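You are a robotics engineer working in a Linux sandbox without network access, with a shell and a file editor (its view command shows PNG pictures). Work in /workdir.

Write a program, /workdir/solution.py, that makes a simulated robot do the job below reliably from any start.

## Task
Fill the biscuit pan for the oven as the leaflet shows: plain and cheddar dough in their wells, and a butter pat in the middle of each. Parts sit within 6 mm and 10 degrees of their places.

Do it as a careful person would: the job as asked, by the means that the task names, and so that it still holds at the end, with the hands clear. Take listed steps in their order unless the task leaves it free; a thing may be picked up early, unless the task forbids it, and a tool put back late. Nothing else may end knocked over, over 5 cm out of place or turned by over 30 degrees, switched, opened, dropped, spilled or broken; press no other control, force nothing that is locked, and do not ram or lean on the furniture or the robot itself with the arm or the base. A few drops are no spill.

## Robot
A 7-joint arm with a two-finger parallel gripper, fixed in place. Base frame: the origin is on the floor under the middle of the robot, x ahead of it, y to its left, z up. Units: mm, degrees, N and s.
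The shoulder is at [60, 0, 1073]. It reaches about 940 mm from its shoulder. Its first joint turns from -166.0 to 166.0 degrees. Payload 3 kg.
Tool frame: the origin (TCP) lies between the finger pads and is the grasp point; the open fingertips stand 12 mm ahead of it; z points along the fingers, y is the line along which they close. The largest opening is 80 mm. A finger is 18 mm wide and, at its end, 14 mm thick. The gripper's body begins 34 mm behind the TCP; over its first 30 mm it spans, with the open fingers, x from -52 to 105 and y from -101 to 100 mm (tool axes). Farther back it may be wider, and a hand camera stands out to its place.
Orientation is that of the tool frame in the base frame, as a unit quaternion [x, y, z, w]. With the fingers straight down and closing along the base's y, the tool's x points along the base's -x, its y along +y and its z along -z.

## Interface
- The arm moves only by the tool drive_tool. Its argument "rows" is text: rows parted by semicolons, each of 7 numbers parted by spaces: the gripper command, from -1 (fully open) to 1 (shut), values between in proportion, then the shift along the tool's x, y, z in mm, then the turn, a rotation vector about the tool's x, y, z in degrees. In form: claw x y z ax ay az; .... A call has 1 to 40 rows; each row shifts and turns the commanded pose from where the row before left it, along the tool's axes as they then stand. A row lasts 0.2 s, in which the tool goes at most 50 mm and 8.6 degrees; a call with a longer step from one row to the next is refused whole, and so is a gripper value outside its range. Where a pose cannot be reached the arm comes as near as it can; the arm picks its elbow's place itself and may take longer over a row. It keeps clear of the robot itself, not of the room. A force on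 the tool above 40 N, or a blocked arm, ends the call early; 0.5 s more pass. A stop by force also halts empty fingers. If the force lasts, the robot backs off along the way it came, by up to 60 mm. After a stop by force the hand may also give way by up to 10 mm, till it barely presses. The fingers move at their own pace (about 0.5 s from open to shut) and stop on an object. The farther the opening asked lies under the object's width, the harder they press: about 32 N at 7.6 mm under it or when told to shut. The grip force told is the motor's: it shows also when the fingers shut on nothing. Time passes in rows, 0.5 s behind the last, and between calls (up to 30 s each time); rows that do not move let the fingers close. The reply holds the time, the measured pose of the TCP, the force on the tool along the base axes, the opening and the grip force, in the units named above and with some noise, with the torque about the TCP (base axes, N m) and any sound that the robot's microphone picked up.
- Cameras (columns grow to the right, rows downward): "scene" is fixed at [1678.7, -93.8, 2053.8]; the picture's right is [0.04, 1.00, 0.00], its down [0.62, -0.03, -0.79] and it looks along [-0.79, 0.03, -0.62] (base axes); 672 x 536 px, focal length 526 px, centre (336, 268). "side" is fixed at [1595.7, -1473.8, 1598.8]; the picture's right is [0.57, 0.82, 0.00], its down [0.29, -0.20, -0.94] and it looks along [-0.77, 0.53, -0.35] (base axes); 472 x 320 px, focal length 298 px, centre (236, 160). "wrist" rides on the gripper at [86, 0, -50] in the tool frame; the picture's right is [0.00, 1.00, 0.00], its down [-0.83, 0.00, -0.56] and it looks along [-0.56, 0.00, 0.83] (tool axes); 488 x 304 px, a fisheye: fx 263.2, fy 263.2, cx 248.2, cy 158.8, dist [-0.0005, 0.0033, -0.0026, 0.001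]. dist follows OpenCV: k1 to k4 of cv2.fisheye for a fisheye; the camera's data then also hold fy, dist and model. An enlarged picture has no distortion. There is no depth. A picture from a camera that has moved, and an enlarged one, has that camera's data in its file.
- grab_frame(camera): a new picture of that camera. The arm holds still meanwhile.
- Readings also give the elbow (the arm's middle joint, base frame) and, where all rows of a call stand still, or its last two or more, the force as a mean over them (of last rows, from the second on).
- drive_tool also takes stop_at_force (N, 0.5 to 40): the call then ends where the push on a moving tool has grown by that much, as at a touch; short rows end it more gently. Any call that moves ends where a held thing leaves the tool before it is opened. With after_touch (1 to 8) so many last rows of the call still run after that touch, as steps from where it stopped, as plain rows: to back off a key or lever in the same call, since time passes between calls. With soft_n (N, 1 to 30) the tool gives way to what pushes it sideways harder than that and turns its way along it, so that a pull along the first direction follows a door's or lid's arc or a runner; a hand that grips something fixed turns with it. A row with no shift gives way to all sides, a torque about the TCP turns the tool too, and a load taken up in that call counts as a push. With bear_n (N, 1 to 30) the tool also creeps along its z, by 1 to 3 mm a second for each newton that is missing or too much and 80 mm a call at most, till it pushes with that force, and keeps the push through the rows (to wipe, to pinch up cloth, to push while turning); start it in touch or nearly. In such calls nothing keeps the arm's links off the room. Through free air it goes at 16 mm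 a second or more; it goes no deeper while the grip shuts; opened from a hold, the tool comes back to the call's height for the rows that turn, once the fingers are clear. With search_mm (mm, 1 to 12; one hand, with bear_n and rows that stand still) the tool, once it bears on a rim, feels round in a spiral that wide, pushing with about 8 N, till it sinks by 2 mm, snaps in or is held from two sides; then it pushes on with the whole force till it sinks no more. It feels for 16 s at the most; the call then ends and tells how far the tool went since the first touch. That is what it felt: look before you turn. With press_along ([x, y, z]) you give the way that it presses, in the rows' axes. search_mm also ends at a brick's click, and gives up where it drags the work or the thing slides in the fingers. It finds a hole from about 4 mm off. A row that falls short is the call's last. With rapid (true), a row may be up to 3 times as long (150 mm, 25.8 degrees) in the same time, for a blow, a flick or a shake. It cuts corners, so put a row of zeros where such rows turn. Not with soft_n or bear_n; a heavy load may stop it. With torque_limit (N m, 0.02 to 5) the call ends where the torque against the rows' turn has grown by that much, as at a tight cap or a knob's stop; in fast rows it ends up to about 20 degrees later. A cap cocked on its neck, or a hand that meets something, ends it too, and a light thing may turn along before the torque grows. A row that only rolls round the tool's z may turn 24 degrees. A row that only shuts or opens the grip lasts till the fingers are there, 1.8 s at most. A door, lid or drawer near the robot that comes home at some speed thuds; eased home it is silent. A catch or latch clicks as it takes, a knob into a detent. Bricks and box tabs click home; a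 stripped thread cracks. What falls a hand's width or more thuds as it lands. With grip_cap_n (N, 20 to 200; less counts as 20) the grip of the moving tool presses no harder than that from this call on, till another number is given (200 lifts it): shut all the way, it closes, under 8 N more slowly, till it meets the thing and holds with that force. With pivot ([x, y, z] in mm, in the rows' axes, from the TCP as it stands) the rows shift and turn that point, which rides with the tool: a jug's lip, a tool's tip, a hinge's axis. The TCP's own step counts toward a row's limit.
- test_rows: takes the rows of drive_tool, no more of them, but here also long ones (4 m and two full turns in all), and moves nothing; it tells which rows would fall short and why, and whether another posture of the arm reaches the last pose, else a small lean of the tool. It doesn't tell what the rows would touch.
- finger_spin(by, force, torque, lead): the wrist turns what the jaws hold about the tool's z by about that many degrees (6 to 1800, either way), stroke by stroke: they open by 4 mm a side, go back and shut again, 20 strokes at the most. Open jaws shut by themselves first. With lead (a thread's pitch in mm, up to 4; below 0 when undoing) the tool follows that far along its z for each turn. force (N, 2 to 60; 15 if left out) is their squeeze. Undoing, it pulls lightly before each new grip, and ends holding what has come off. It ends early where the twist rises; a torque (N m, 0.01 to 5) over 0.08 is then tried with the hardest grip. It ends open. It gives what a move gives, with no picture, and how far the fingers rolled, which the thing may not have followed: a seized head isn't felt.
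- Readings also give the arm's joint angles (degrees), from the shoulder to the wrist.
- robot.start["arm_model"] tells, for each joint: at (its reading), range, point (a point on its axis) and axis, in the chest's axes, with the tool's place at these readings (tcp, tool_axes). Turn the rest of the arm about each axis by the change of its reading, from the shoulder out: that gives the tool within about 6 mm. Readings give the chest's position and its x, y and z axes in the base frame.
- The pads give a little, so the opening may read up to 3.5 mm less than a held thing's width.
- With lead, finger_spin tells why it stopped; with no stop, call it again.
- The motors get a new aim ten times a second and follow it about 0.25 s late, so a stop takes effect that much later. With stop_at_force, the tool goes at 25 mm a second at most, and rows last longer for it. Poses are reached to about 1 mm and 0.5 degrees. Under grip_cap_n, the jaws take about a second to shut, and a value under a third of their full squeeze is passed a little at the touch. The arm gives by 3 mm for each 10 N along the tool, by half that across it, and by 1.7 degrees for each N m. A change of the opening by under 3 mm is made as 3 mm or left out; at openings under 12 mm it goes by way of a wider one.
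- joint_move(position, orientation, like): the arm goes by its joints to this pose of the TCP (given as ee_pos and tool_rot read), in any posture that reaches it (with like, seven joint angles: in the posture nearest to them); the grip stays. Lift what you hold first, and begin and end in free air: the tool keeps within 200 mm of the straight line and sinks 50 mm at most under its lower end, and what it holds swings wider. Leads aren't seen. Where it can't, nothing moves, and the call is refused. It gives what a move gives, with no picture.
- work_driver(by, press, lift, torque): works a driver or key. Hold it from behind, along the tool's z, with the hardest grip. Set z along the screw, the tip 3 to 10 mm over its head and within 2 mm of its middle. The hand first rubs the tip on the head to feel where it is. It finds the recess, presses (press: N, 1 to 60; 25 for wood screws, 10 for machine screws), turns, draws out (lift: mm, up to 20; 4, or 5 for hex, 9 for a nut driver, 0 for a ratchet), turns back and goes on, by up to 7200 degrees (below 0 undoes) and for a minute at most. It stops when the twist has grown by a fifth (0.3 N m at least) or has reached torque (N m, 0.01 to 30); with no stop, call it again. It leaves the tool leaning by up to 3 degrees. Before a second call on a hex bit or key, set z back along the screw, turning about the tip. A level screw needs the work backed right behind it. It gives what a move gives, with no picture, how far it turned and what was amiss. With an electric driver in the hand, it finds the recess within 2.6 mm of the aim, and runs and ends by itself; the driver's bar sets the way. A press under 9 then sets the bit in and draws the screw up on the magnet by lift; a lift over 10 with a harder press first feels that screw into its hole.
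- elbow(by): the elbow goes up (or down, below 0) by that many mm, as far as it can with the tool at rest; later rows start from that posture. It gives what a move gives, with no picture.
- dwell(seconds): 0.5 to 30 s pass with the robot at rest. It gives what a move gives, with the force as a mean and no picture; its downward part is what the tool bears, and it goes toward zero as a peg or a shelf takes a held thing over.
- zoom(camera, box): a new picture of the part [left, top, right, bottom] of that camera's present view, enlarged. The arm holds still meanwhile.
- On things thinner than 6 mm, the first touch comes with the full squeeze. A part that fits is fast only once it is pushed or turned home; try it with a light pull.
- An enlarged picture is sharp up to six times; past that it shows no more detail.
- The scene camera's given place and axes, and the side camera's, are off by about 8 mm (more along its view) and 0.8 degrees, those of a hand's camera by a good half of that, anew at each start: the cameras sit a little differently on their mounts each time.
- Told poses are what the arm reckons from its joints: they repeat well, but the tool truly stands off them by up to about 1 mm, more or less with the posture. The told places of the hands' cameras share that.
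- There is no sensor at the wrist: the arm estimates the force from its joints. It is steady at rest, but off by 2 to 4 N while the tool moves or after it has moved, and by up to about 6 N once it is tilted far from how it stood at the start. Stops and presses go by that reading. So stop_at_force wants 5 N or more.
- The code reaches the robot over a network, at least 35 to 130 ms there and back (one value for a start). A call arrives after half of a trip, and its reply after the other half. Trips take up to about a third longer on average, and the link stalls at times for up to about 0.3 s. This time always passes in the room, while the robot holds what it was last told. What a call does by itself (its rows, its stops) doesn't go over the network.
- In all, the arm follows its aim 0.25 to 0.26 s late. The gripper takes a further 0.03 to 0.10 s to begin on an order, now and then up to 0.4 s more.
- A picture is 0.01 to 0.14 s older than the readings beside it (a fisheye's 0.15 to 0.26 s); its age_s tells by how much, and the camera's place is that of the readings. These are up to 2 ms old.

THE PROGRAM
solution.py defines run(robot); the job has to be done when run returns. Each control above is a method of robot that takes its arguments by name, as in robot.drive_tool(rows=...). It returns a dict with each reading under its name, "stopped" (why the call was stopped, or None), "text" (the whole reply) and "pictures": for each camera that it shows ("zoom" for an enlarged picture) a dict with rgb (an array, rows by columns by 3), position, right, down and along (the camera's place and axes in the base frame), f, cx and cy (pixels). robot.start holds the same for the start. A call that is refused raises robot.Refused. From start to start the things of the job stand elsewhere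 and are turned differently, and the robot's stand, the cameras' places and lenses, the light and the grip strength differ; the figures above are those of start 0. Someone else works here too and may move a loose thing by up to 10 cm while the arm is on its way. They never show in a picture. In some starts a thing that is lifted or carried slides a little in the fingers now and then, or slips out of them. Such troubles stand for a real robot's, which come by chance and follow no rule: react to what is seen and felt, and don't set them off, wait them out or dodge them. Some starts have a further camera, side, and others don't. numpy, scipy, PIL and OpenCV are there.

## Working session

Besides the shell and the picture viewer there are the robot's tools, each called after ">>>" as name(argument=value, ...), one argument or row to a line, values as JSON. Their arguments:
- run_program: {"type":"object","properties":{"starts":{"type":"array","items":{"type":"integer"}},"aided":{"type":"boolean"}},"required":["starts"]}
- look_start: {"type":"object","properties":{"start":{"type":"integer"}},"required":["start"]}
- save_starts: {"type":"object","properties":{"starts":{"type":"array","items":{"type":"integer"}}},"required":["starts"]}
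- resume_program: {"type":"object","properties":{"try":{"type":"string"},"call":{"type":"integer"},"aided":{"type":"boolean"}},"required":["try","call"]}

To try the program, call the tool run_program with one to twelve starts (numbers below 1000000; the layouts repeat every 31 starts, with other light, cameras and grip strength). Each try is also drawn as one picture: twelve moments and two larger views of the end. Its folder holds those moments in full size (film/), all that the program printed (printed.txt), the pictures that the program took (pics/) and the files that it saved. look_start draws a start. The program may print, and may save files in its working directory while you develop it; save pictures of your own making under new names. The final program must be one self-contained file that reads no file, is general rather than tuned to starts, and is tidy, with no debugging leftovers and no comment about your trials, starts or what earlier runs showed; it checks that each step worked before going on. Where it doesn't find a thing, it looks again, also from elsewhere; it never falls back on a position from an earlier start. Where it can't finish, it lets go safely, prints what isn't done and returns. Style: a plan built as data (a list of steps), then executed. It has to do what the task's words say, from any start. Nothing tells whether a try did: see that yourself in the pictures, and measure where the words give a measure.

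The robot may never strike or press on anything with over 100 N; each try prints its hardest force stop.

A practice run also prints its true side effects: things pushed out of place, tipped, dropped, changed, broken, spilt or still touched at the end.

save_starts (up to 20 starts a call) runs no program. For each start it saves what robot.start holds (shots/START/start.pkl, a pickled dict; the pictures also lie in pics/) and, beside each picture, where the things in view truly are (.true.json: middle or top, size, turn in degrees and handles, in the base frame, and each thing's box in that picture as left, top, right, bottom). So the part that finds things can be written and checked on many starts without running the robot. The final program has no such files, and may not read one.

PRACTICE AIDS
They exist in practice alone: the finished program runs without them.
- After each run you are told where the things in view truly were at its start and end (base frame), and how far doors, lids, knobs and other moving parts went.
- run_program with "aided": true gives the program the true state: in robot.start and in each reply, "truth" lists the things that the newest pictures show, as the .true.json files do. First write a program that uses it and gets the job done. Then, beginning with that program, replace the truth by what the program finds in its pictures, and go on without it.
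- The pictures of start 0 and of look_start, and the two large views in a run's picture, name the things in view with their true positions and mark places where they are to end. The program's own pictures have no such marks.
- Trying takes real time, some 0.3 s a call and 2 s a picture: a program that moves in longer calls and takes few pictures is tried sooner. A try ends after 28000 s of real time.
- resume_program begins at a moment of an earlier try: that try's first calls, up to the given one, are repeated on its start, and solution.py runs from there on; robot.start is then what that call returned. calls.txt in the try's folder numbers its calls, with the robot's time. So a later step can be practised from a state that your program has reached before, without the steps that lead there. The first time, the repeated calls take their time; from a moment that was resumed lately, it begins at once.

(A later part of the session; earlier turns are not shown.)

View /workdir/tmp/sc0.png

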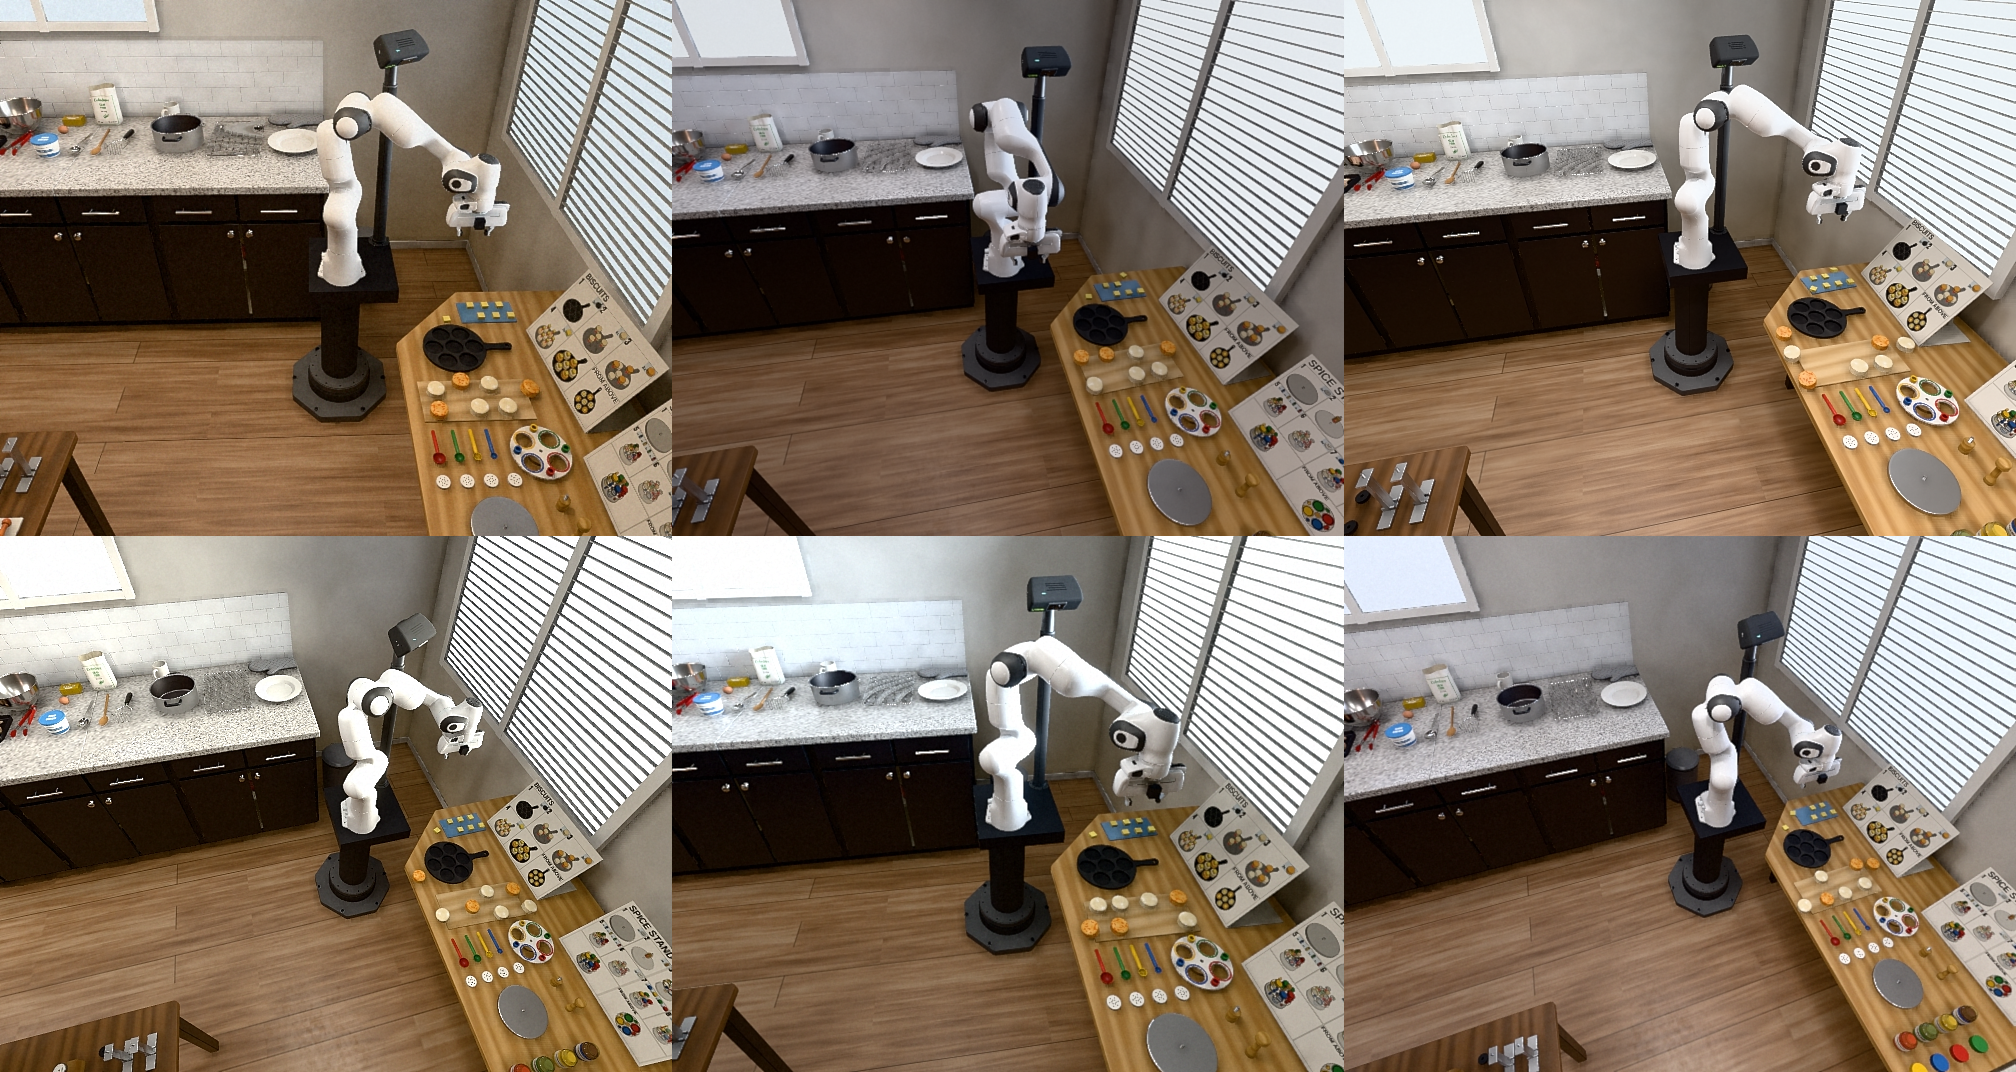

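View /workdir/tmp/w0.png

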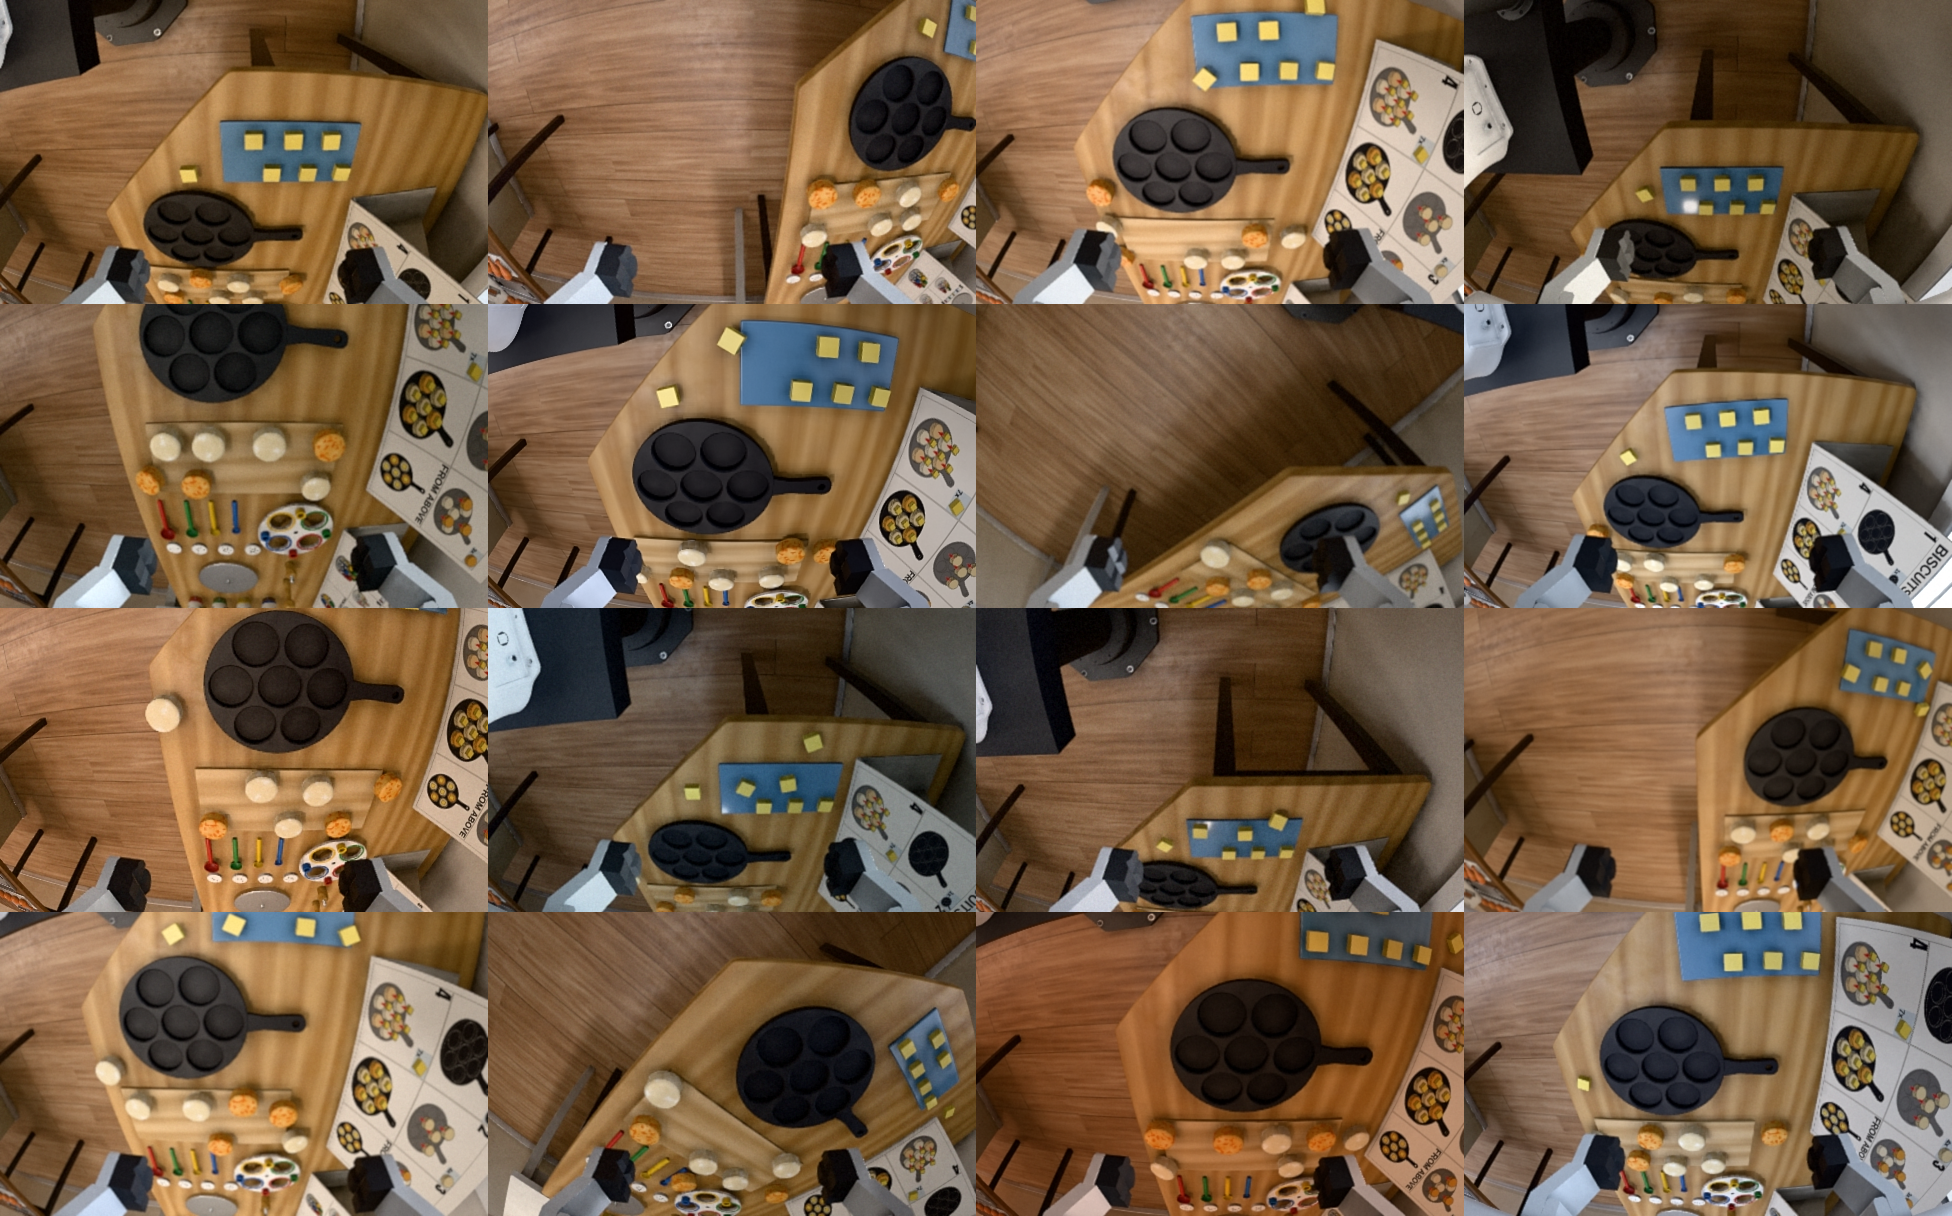

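View /workdir/tmp/w16.png

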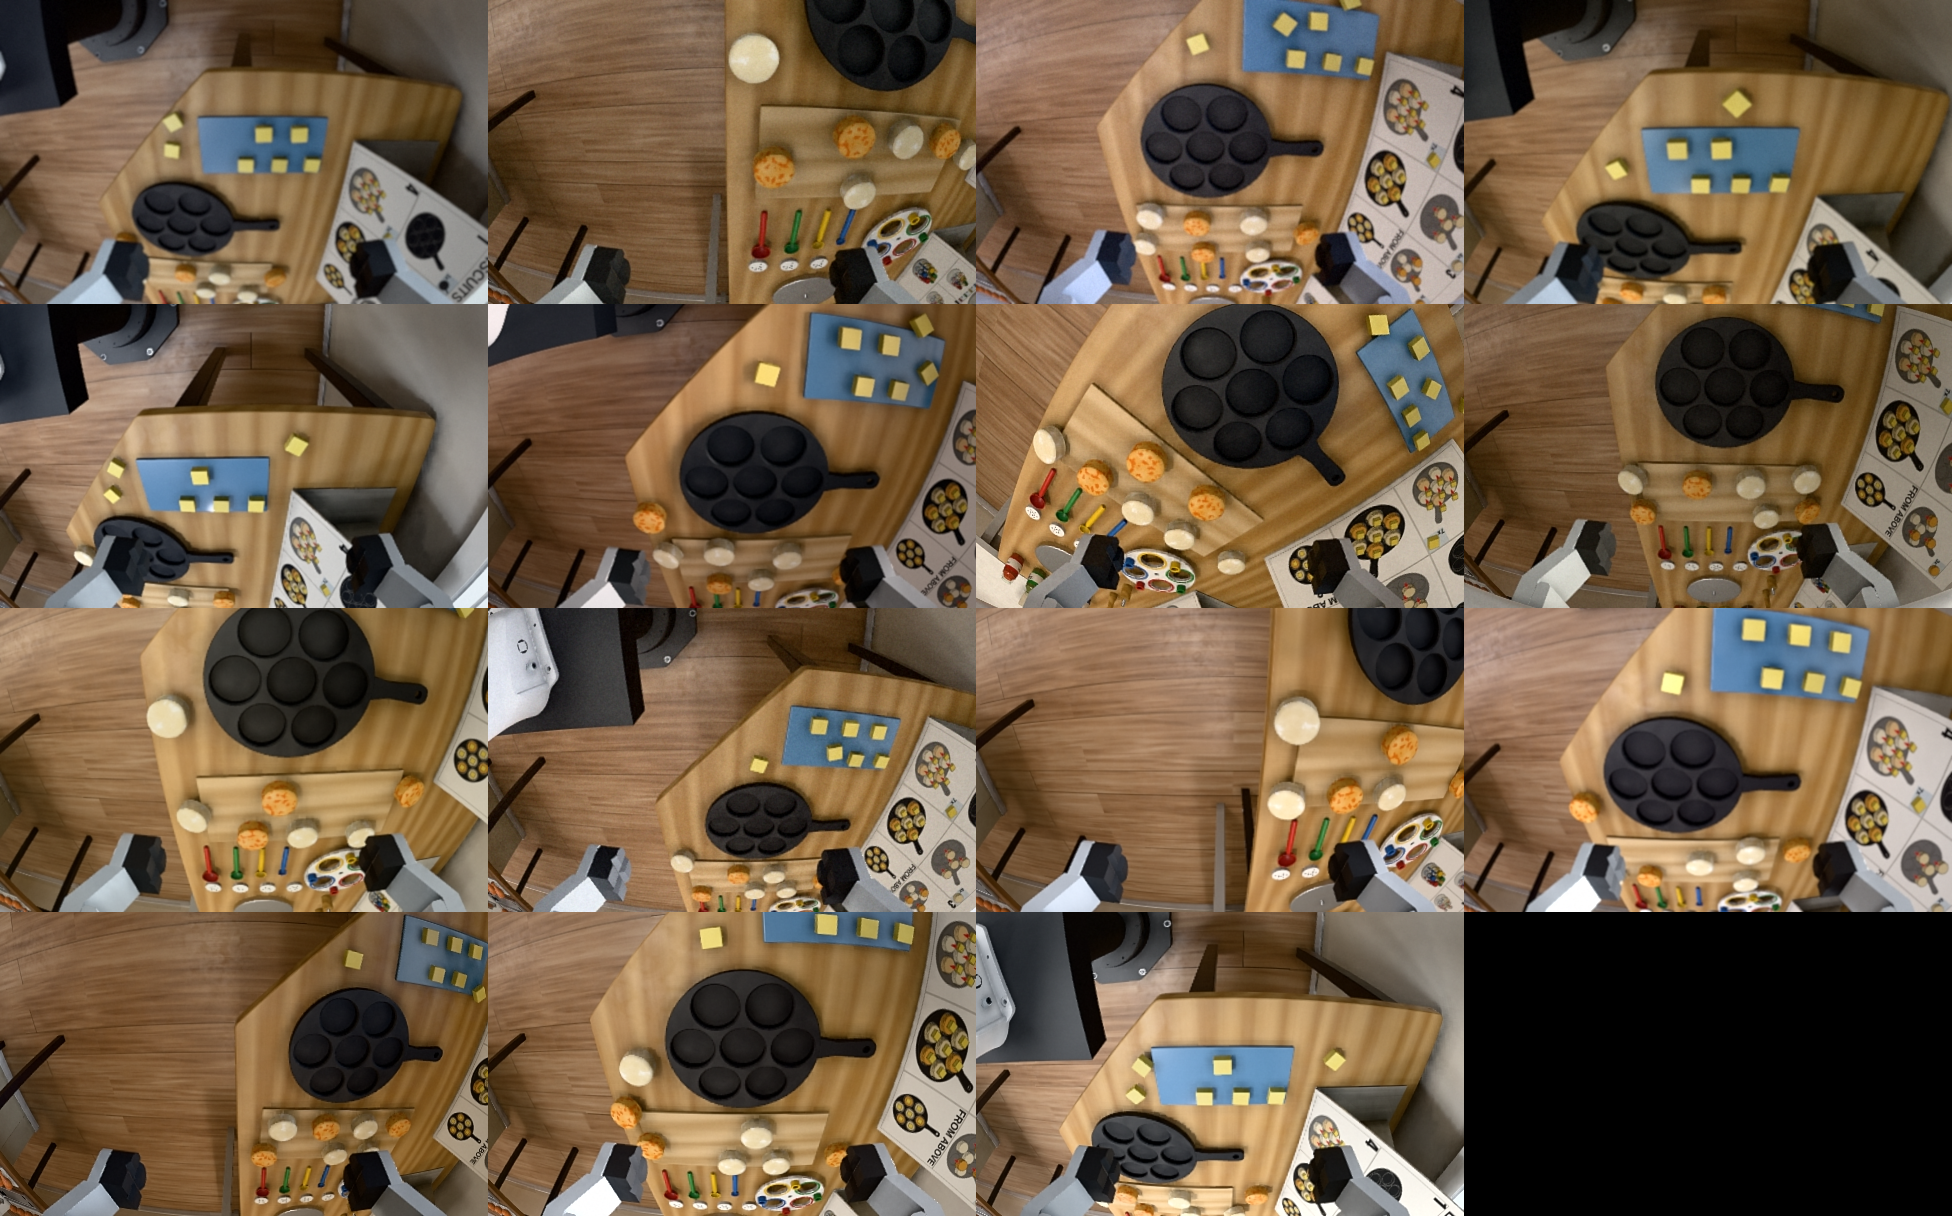

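View /workdir/tmp/sc6.png

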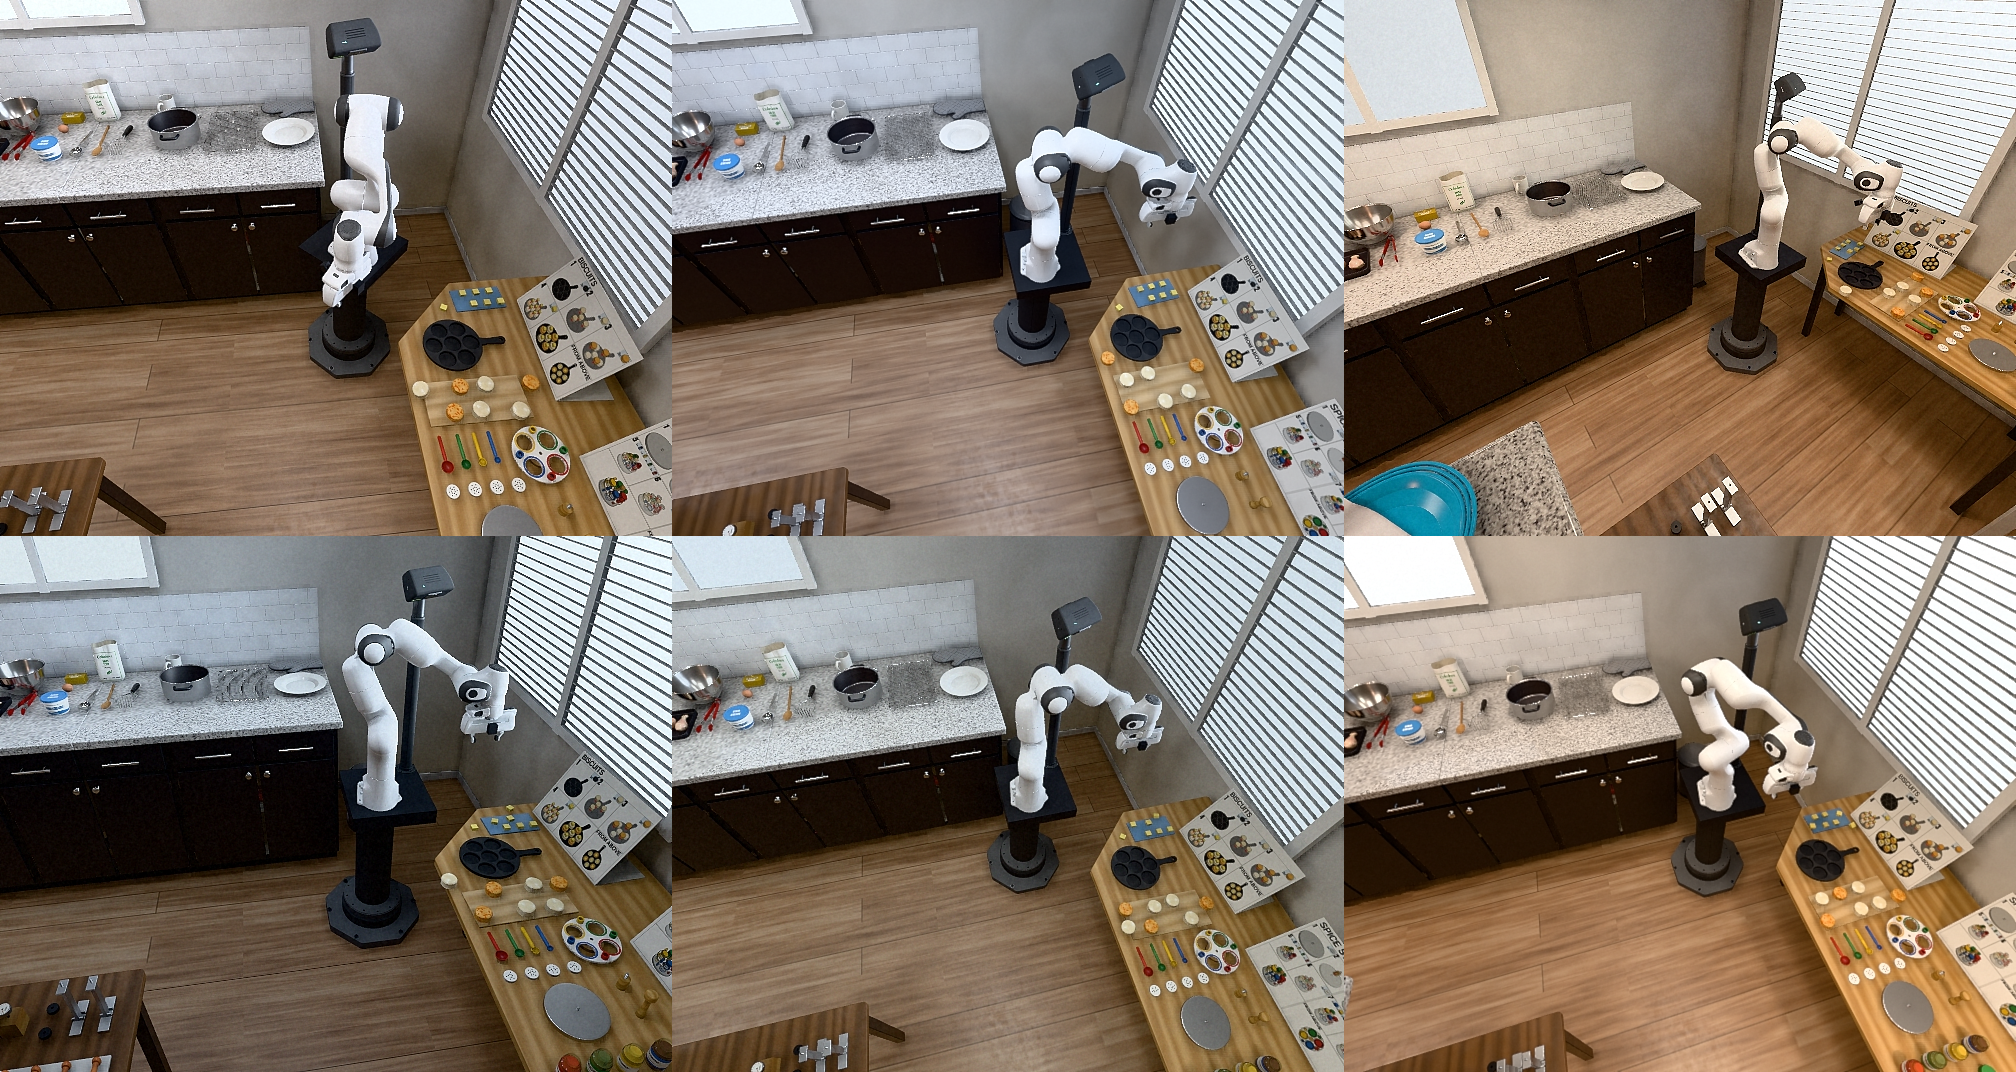

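```bash
cd /workdir; cat > solution.py <<'E'
import numpy as np, pickle
def run(robot):
    r=robot.zoom(camera="scene", box=[520,265,672,425])
    print(r['text']); print({k:(v if k!='rgb' else v.shape) for k,v in r['pictures']['zoom'].items()})
    r=robot.zoom(camera="scene", box=[400,280,560,430])
    print({k:(v if k!='rgb' else v.shape) for k,v in r['pictures']['zoom'].items()})
    r=robot.zoom(camera="wrist", box=[200,100,380,200])
    print({k:(v if k!='rgb' else v.shape) for k,v in r['pictures']['zoom'].items()})
    r=robot.drive_tool(rows=";".join(["-1 -40 0 0 0 0 0"]*5+["-1 0 0 0 0 0 0"]))
    print(r['text'], list(r['pictures']))
    print({k:v for k,v in r.items() if k not in('pictures','text')})
    r=robot.grab_frame(camera="wrist")
    print(r['text'], list(r['pictures']))
    r=robot.drive_tool(rows=";".join(["-1 0 0 0 -8 0 0"]*5+["-1 0 0 0 0 0 0"]))
    r=robot.grab_frame(camera="wrist")
    r=robot.zoom(camera="wrist", box=[100,0,400,300])
    print({k:(v if k!='rgb' else v.shape) for k,v in r['pictures']['zoom'].items()})
    r=robot.test_rows(rows="-1 0 0 1000 0 0 0")
    print(r)
E
```

```text
(no output)
```

>>> run_program(
  starts=[0],
)

```text
start 0: the program ran to its end; ended at 4 s after 9 calls; force stops 0; side effects: none; picture: runs/003_start0/film.png
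truly, at the start (base frame, mm): cast iron biscuit pan middle [470.0, 405.0, 748.0], turned 0.0 degrees; plain dough round middle [654.0, 262.0, 762.0], turned 87.0 degrees; butter pat middle [330.0, 363.0, 746.0], turned -176.0 degrees; plain dough round middle [724.0, 379.0, 762.0], turned -130.0 degrees; butter pat middle [267.0, 461.0, 753.0], turned 1.0 degrees; cheddar dough round middle [729.0, 258.0, 762.0], turned -12.0 degrees; butter pat middle [323.0, 488.0, 753.0], turned -1.0 degrees; plain dough round middle [724.0, 464.0, 762.0], turned -30.0 degrees; butter pat middle [267.0, 515.0, 753.0], turned 2.0 degrees; cheddar dough round middle [623.0, 346.0, 762.0], turned -175.0 degrees; butter pat middle [323.0, 542.0, 753.0], turned -3.0 degrees; plain dough round middle [639.0, 431.0, 762.0], turned -172.0 degrees; butter pat middle [267.0, 569.0, 753.0], turned 3.0 degrees; cheddar dough round middle [655.0, 555.0, 760.0], turned 105.0 degrees; butter pat middle [323.0, 596.0, 753.0], turned -4.0 degrees; butter slab middle [295.0, 515.0, 743.0], turned 0.0 degrees
truly, at the end (base frame, mm): cast iron biscuit pan middle [470.0, 405.0, 748.0], turned 0.0 degrees; plain dough round middle [654.0, 262.0, 762.0], turned 87.0 degrees; butter pat middle [330.0, 363.0, 746.0], turned -176.0 degrees; plain dough round middle [724.0, 379.0, 762.0], turned -130.0 degrees; butter pat middle [267.0, 461.0, 753.0], turned 1.0 degrees; cheddar dough round middle [729.0, 258.0, 762.0], turned -12.0 degrees; butter pat middle [323.0, 488.0, 753.0], turned -1.0 degrees; plain dough round middle [724.0, 464.0, 762.0], turned -30.0 degrees; butter pat middle [267.0, 515.0, 753.0], turned 2.0 degrees; cheddar dough round middle [623.0, 346.0, 762.0], turned -175.0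 degrees; butter pat middle [323.0, 542.0, 753.0], turned -3.0 degrees; plain dough round middle [639.0, 431.0, 762.0], turned -172.0 degrees; butter pat middle [267.0, 569.0, 753.0], turned 3.0 degrees; cheddar dough round middle [655.0, 555.0, 760.0], turned 105.0 degrees; butter pat middle [323.0, 596.0, 753.0], turned -4.0 degrees; butter slab middle [295.0, 515.0, 743.0], turned 0.0 degrees
3.35 times; it has an f, cx and cy of its own
{'position': array([1678.7,  -93.8, 2053.8]), 'right': array([0.041 , 0.9992, 0.    ]), 'down': array([ 0.6163, -0.0253, -0.7871]), 'along': array([-0.7864,  0.0323, -0.6168]), 'f': 1762.0, 'cx': -453.6, 'cy': 10.1, 'age_s': 0.034, 'rgb': (536, 672, 3)}
{'position': array([1678.7,  -93.8, 2053.8]), 'right': array([0.041 , 0.9992, 0.    ]), 'down': array([ 0.6163, -0.0253, -0.7871]), 'along': array([-0.7864,  0.0323, -0.6168]), 'f': 1879.5, 'cx': -178.6, 'cy': -42.9, 'age_s': 0.027, 'rgb': (536, 672, 3)}
{'position': array([  89.6,  452.3, 1066.8]), 'right': array([0.0013, 1.    , 0.0015]), 'down': array([ 0.8274, -0.0019,  0.5617]), 'along': array([ 5.617e-01,  5.000e-04, -8.274e-01]), 'f': 654.0, 'cx': 123.0, 'cy': 268.7, 'age_s': 0.212, 'rgb': (488, 488, 3)}
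t: 1.9
ee_pos: [375.6, 451.1, 1015.7]
tool_rot: [0.001, 1.0, 0.0, 0.0]
force: [-0.1, -1.7, 1.2]
torque: [0.23, -0.01, -0.02]
width: 80.1
grasp_force: 0.1
joint angles: [63.1, 4.0, -8.2, 122.2, 0.7, 53.9, 54.6]
elbow: [116.8, 87.0, 1382.9]
joints allow a turn about the tool's z of: [60.0, -260.0]
chest position: [0.1, 0.1, 1073.1]
chest axes: [[1.0, -0.0001, 0.0], [0.0001, 1.0, 0.0], [0.0, 0.0, 1.0]] []
{'stopped': None, 't': 1.9, 'ee_pos': [375.6, 451.1, 1015.7], 'tool_rot': [0.001, 1.0, 0.0, 0.0], 'force': [-0.1, -1.7, 1.2], 'torque': [0.23, -0.01, -0.02], 'width': 80.1, 'grasp_force': 0.1, 'joint angles': [63.1, 4.0, -8.2, 122.2, 0.7, 53.9, 54.6], 'elbow': [116.8, 87.0, 1382.9], "joints allow a turn about the tool's z of": [60.0, -260.0], 'chest position': [0.1, 0.1, 1073.1], 'chest axes': [[1.0, -0.0001, 0.0], [0.0001, 1.0, 0.0], [0.0, 0.0, 1.0]]}
taken ['wrist']
{'position': array([ 289.4,  419.6, 1055. ]), 'right': array([-0.0026,  0.7652,  0.6438]), 'down': array([ 0.8259, -0.3614,  0.4328]), 'along': array([ 0.5638,  0.5328, -0.6311]), 'f': 325.3, 'cx': 239.9, 'cy': 262.2, 'age_s': 0.185, 'rgb': (488, 488, 3)}
{'stopped': None, 'text': 'would fall short: row 1 (row 1: joint 2 at its end (1 is at the shoulder); short by 505.0 mm and 0.0 degrees; no clear posture reaches the last pose from here)', 'would fall short': 'row 1 (row 1: joint 2 at its end (1 is at the shoulder); short by 505.0 mm and 0.0 degrees; no clear posture reaches the last pose from here)', 'pictures': {}}
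```

```bash
cd /workdir; ls -R runs | head -50; cat runs/003_start0/calls.txt; head -20 runs/003_start0/printed.txt
```

```text
runs:
003_start0

runs/003_start0:
calls.txt
film
film.png
pics
printed.txt
solution.py

runs/003_start0/film:
00_0s.png
01_0s.png
02_0s.png
03_0s.png
04_0s.png
05_0s.png
06_4s.png
07_4s.png
08_4s.png
09_4s.png
10_4s.png
11_4s.png

runs/003_start0/pics:
000_scene.json
000_scene.png
000_side.json
000_side.png
000_wrist.json
000_wrist.png
001_zoom.json
001_zoom.png
002_zoom.json
002_zoom.png
003_zoom.json
003_zoom.png
005_wrist.json
005_wrist.png
007_wrist.json
007_wrist.png
008_zoom.json
008_zoom.png
1 0.0 s zoom
2 0.1 s zoom
3 0.2 s zoom
4 1.9 s drive_tool
5 2.1 s grab_frame
6 3.8 s drive_tool
7 3.9 s grab_frame
8 3.9 s zoom
9 4.0 s test_rows
3.35 times; it has an f, cx and cy of its own
{'position': array([1678.7,  -93.8, 2053.8]), 'right': array([0.041 , 0.9992, 0.    ]), 'down': array([ 0.6163, -0.0253, -0.7871]), 'along': array([-0.7864,  0.0323, -0.6168]), 'f': 1762.0, 'cx': -453.6, 'cy': 10.1, 'age_s': 0.034, 'rgb': (536, 672, 3)}
{'position': array([1678.7,  -93.8, 2053.8]), 'right': array([0.041 , 0.9992, 0.    ]), 'down': array([ 0.6163, -0.0253, -0.7871]), 'along': array([-0.7864,  0.0323, -0.6168]), 'f': 1879.5, 'cx': -178.6, 'cy': -42.9, 'age_s': 0.027, 'rgb': (536, 672, 3)}
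{'position': array([  89.6,  452.3, 1066.8]), 'right': array([0.0013, 1.    , 0.0015]), 'down': array([ 0.8274, -0.0019,  0.5617]), 'along': array([ 5.617e-01,  5.000e-04, -8.274e-01]), 'f': 654.0, 'cx': 123.0, 'cy': 268.7, 'age_s': 0.212, 'rgb': (488, 488, 3)}
t: 1.9
ee_pos: [375.6, 451.1, 1015.7]
tool_rot: [0.001, 1.0, 0.0, 0.0]
force: [-0.1, -1.7, 1.2]
torque: [0.23, -0.01, -0.02]
width: 80.1
grasp_force: 0.1
joint angles: [63.1, 4.0, -8.2, 122.2, 0.7, 53.9, 54.6]
elbow: [116.8, 87.0, 1382.9]
joints allow a turn about the tool's z of: [60.0, -260.0]
chest position: [0.1, 0.1, 1073.1]
chest axes: [[1.0, -0.0001, 0.0], [0.0001, 1.0, 0.0], [0.0, 0.0, 1.0]] []
{'stopped': None, 't': 1.9, 'ee_pos': [375.6, 451.1, 1015.7], 'tool_rot': [0.001, 1.0, 0.0, 0.0], 'force': [-0.1, -1.7, 1.2], 'torque': [0.23, -0.01, -0.02], 'width': 80.1, 'grasp_force': 0.1, 'joint angles': [63.1, 4.0, -8.2, 122.2, 0.7, 53.9, 54.6], 'elbow': [116.8, 87.0, 1382.9], "joints allow a turn about the tool's z of": [60.0, -260.0], 'chest position': [0.1, 0.1, 1073.1], 'chest axes': [[1.0, -0.0001, 0.0], [0.0001, 1.0, 0.0], [0.0, 0.0, 1.0]]}
taken ['wrist']
{'position': array([ 289.4,  419.6, 1055. ]), 'right': array([-0.0026,  0.7652,  0.6438]), 'down': array([ 0.8259, -0.3614,  0.4328]), 'along': array([ 0.5638,  0.5328, -0.6311]), 'f': 325.3, 'cx': 239.9, 'cy': 262.2, 'age_s': 0.185, 'rgb': (488, 488, 3)}
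{'stopped': None, 'text': 'would fall short: row 1 (row 1: joint 2 at its end (1 is at the shoulder); short by 505.0 mm and 0.0 degrees; no clear posture reaches the last pose from here)', 'would fall short': 'row 1 (row 1: joint 2 at its end (1 is at the shoulder); short by 505.0 mm and 0.0 degrees; no clear posture reaches the last pose from here)', 'pictures': {}}
```

View /workdir/runs/003_start0/pics/001_zoom.png

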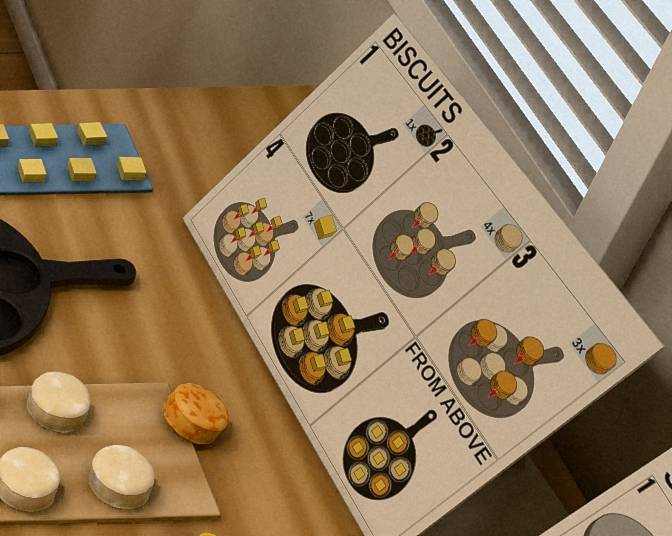

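View /workdir/runs/003_start0/pics/008_zoom.png

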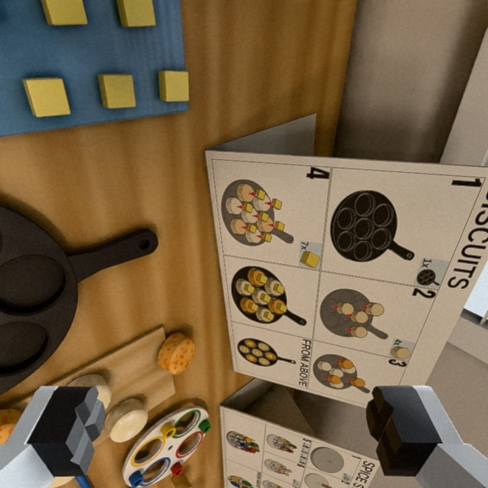

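View /workdir/runs/003_start0/film.png

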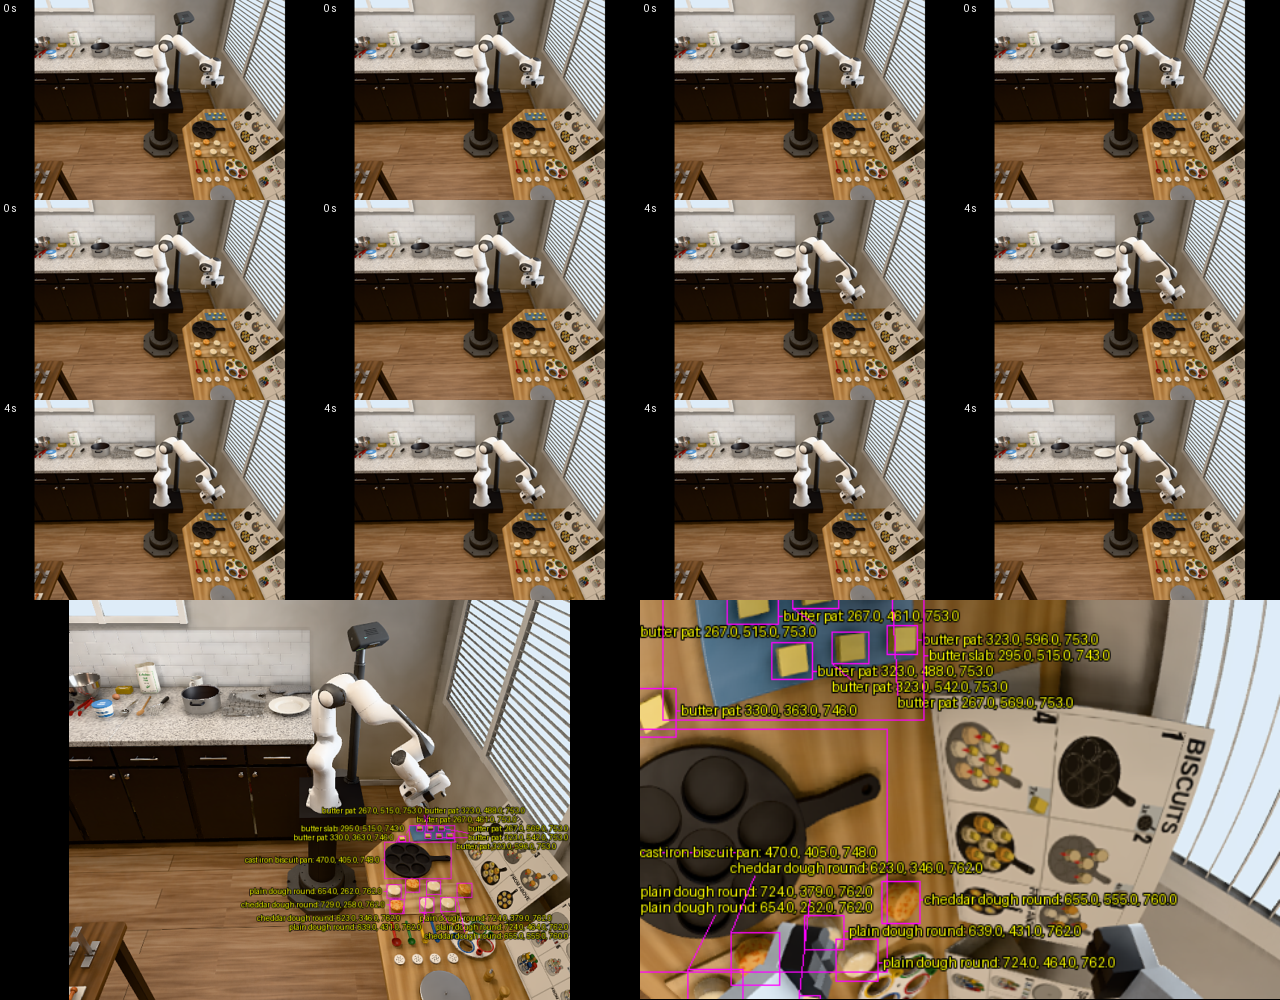

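```bash
cd /workdir; cat > tmp/lib.py <<'E'
import numpy as np, pickle, cv2, math
from scipy.spatial.transform import Rotation as Rot
def down(yaw):
    "tool pointing down; yaw 0: camera looks toward +x"
    return Rot.from_euler('z',yaw,degrees=True).as_matrix()@np.diag([-1.,1,-1])
class Arm:
    def __init__(s,robot):
        s.robot=robot; s.r=robot.start; s.grip=-1
    def pose(s):
        return np.array(s.r['ee_pos']),Rot.from_quat(s.r['tool_rot']).as_matrix()
    def rows(s,p0,R0,p,R,step=45,turn=8,grip=None):
        g=s.grip if grip is None else grip
        rv=Rot.from_matrix(R0.T@R).as_rotvec(degrees=True)
        n=max(1,math.ceil(np.linalg.norm(p-p0)/step),math.ceil(np.linalg.norm(rv)/turn))
        out=[];Rc=R0
        for i in range(n):
            d=Rc.T@(p-p0)/n
            out.append([g,*d,*(rv/n)]); Rc=Rc@Rot.from_rotvec(rv/n,degrees=True).as_matrix()
        return out
    def send(s,rows,**k):
        s.r=s.robot.drive_tool(rows=";".join(" ".join(f"{v:.4f}" for v in r) for r in rows),**k); return s.r
    def go(s,p,R=None,step=45,still=0,**k):
        p0,R0=s.pose()
        if R is None:R=R0
        rows=s.rows(p0,R0,np.array(p,float),R,step)+[[s.grip,0,0,0,0,0,0]]*still
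        for i in range(0,len(rows),40): s.send(rows[i:i+40],**k)
        return s.r
    def open(s,w,n=1,**k):
        s.grip=1-w/40
        return s.send([[s.grip,0,0,0,0,0,0]]*n,**k)
def proj(c,P):
    d=np.asarray(P,float)-c['position']
    x,y,z=d@c['right'],d@c['down'],d@c['along']
    if c.get('model')=='fisheye':
        r=np.hypot(x,y);th=np.arctan2(r,z);k=c['dist']
        td=th*(1+k[0]*th**2+k[1]*th**4+k[2]*th**6+k[3]*th**8)
        return np.stack([c['cx']+c['f']*td*x/r,c['cy']+c['f']*td*y/r],-1)
    return np.stack([c['cx']+c['f']*x/z,c['cy']+c['f']*y/z],-1)
E
cat tmp/lib.py > solution.py; cat >> solution.py <<'E'
def run(robot):
    a=Arm(robot)
    T=robot.start['truth']
    print(T if isinstance(T,dict) else T[:2])
    T=T['things'] if isinstance(T,dict) else T
    pan=[t for t in T if 'pan' in t['name']][0]
    yaw=pan['yaw']; Z=Rot.from_euler('z',yaw,degrees=True).as_matrix()
    c=np.array(pan['centre'])-Z@[0,44.5,0]
    a.go(c+Z@[60,170,300],down(yaw+90),still=2)
    print(a.r['text'])
    robot.grab_frame(camera='wrist')
    robot.zoom(camera='wrist',box=[100,0,400,300])
    a.go(c+Z@[190,170,260],down(yaw+90),still=2)
    print(a.r['text'])
    robot.grab_frame(camera='wrist')
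    robot.zoom(camera='wrist',box=[170,60,330,220])
E
```

```text
(no output)
```

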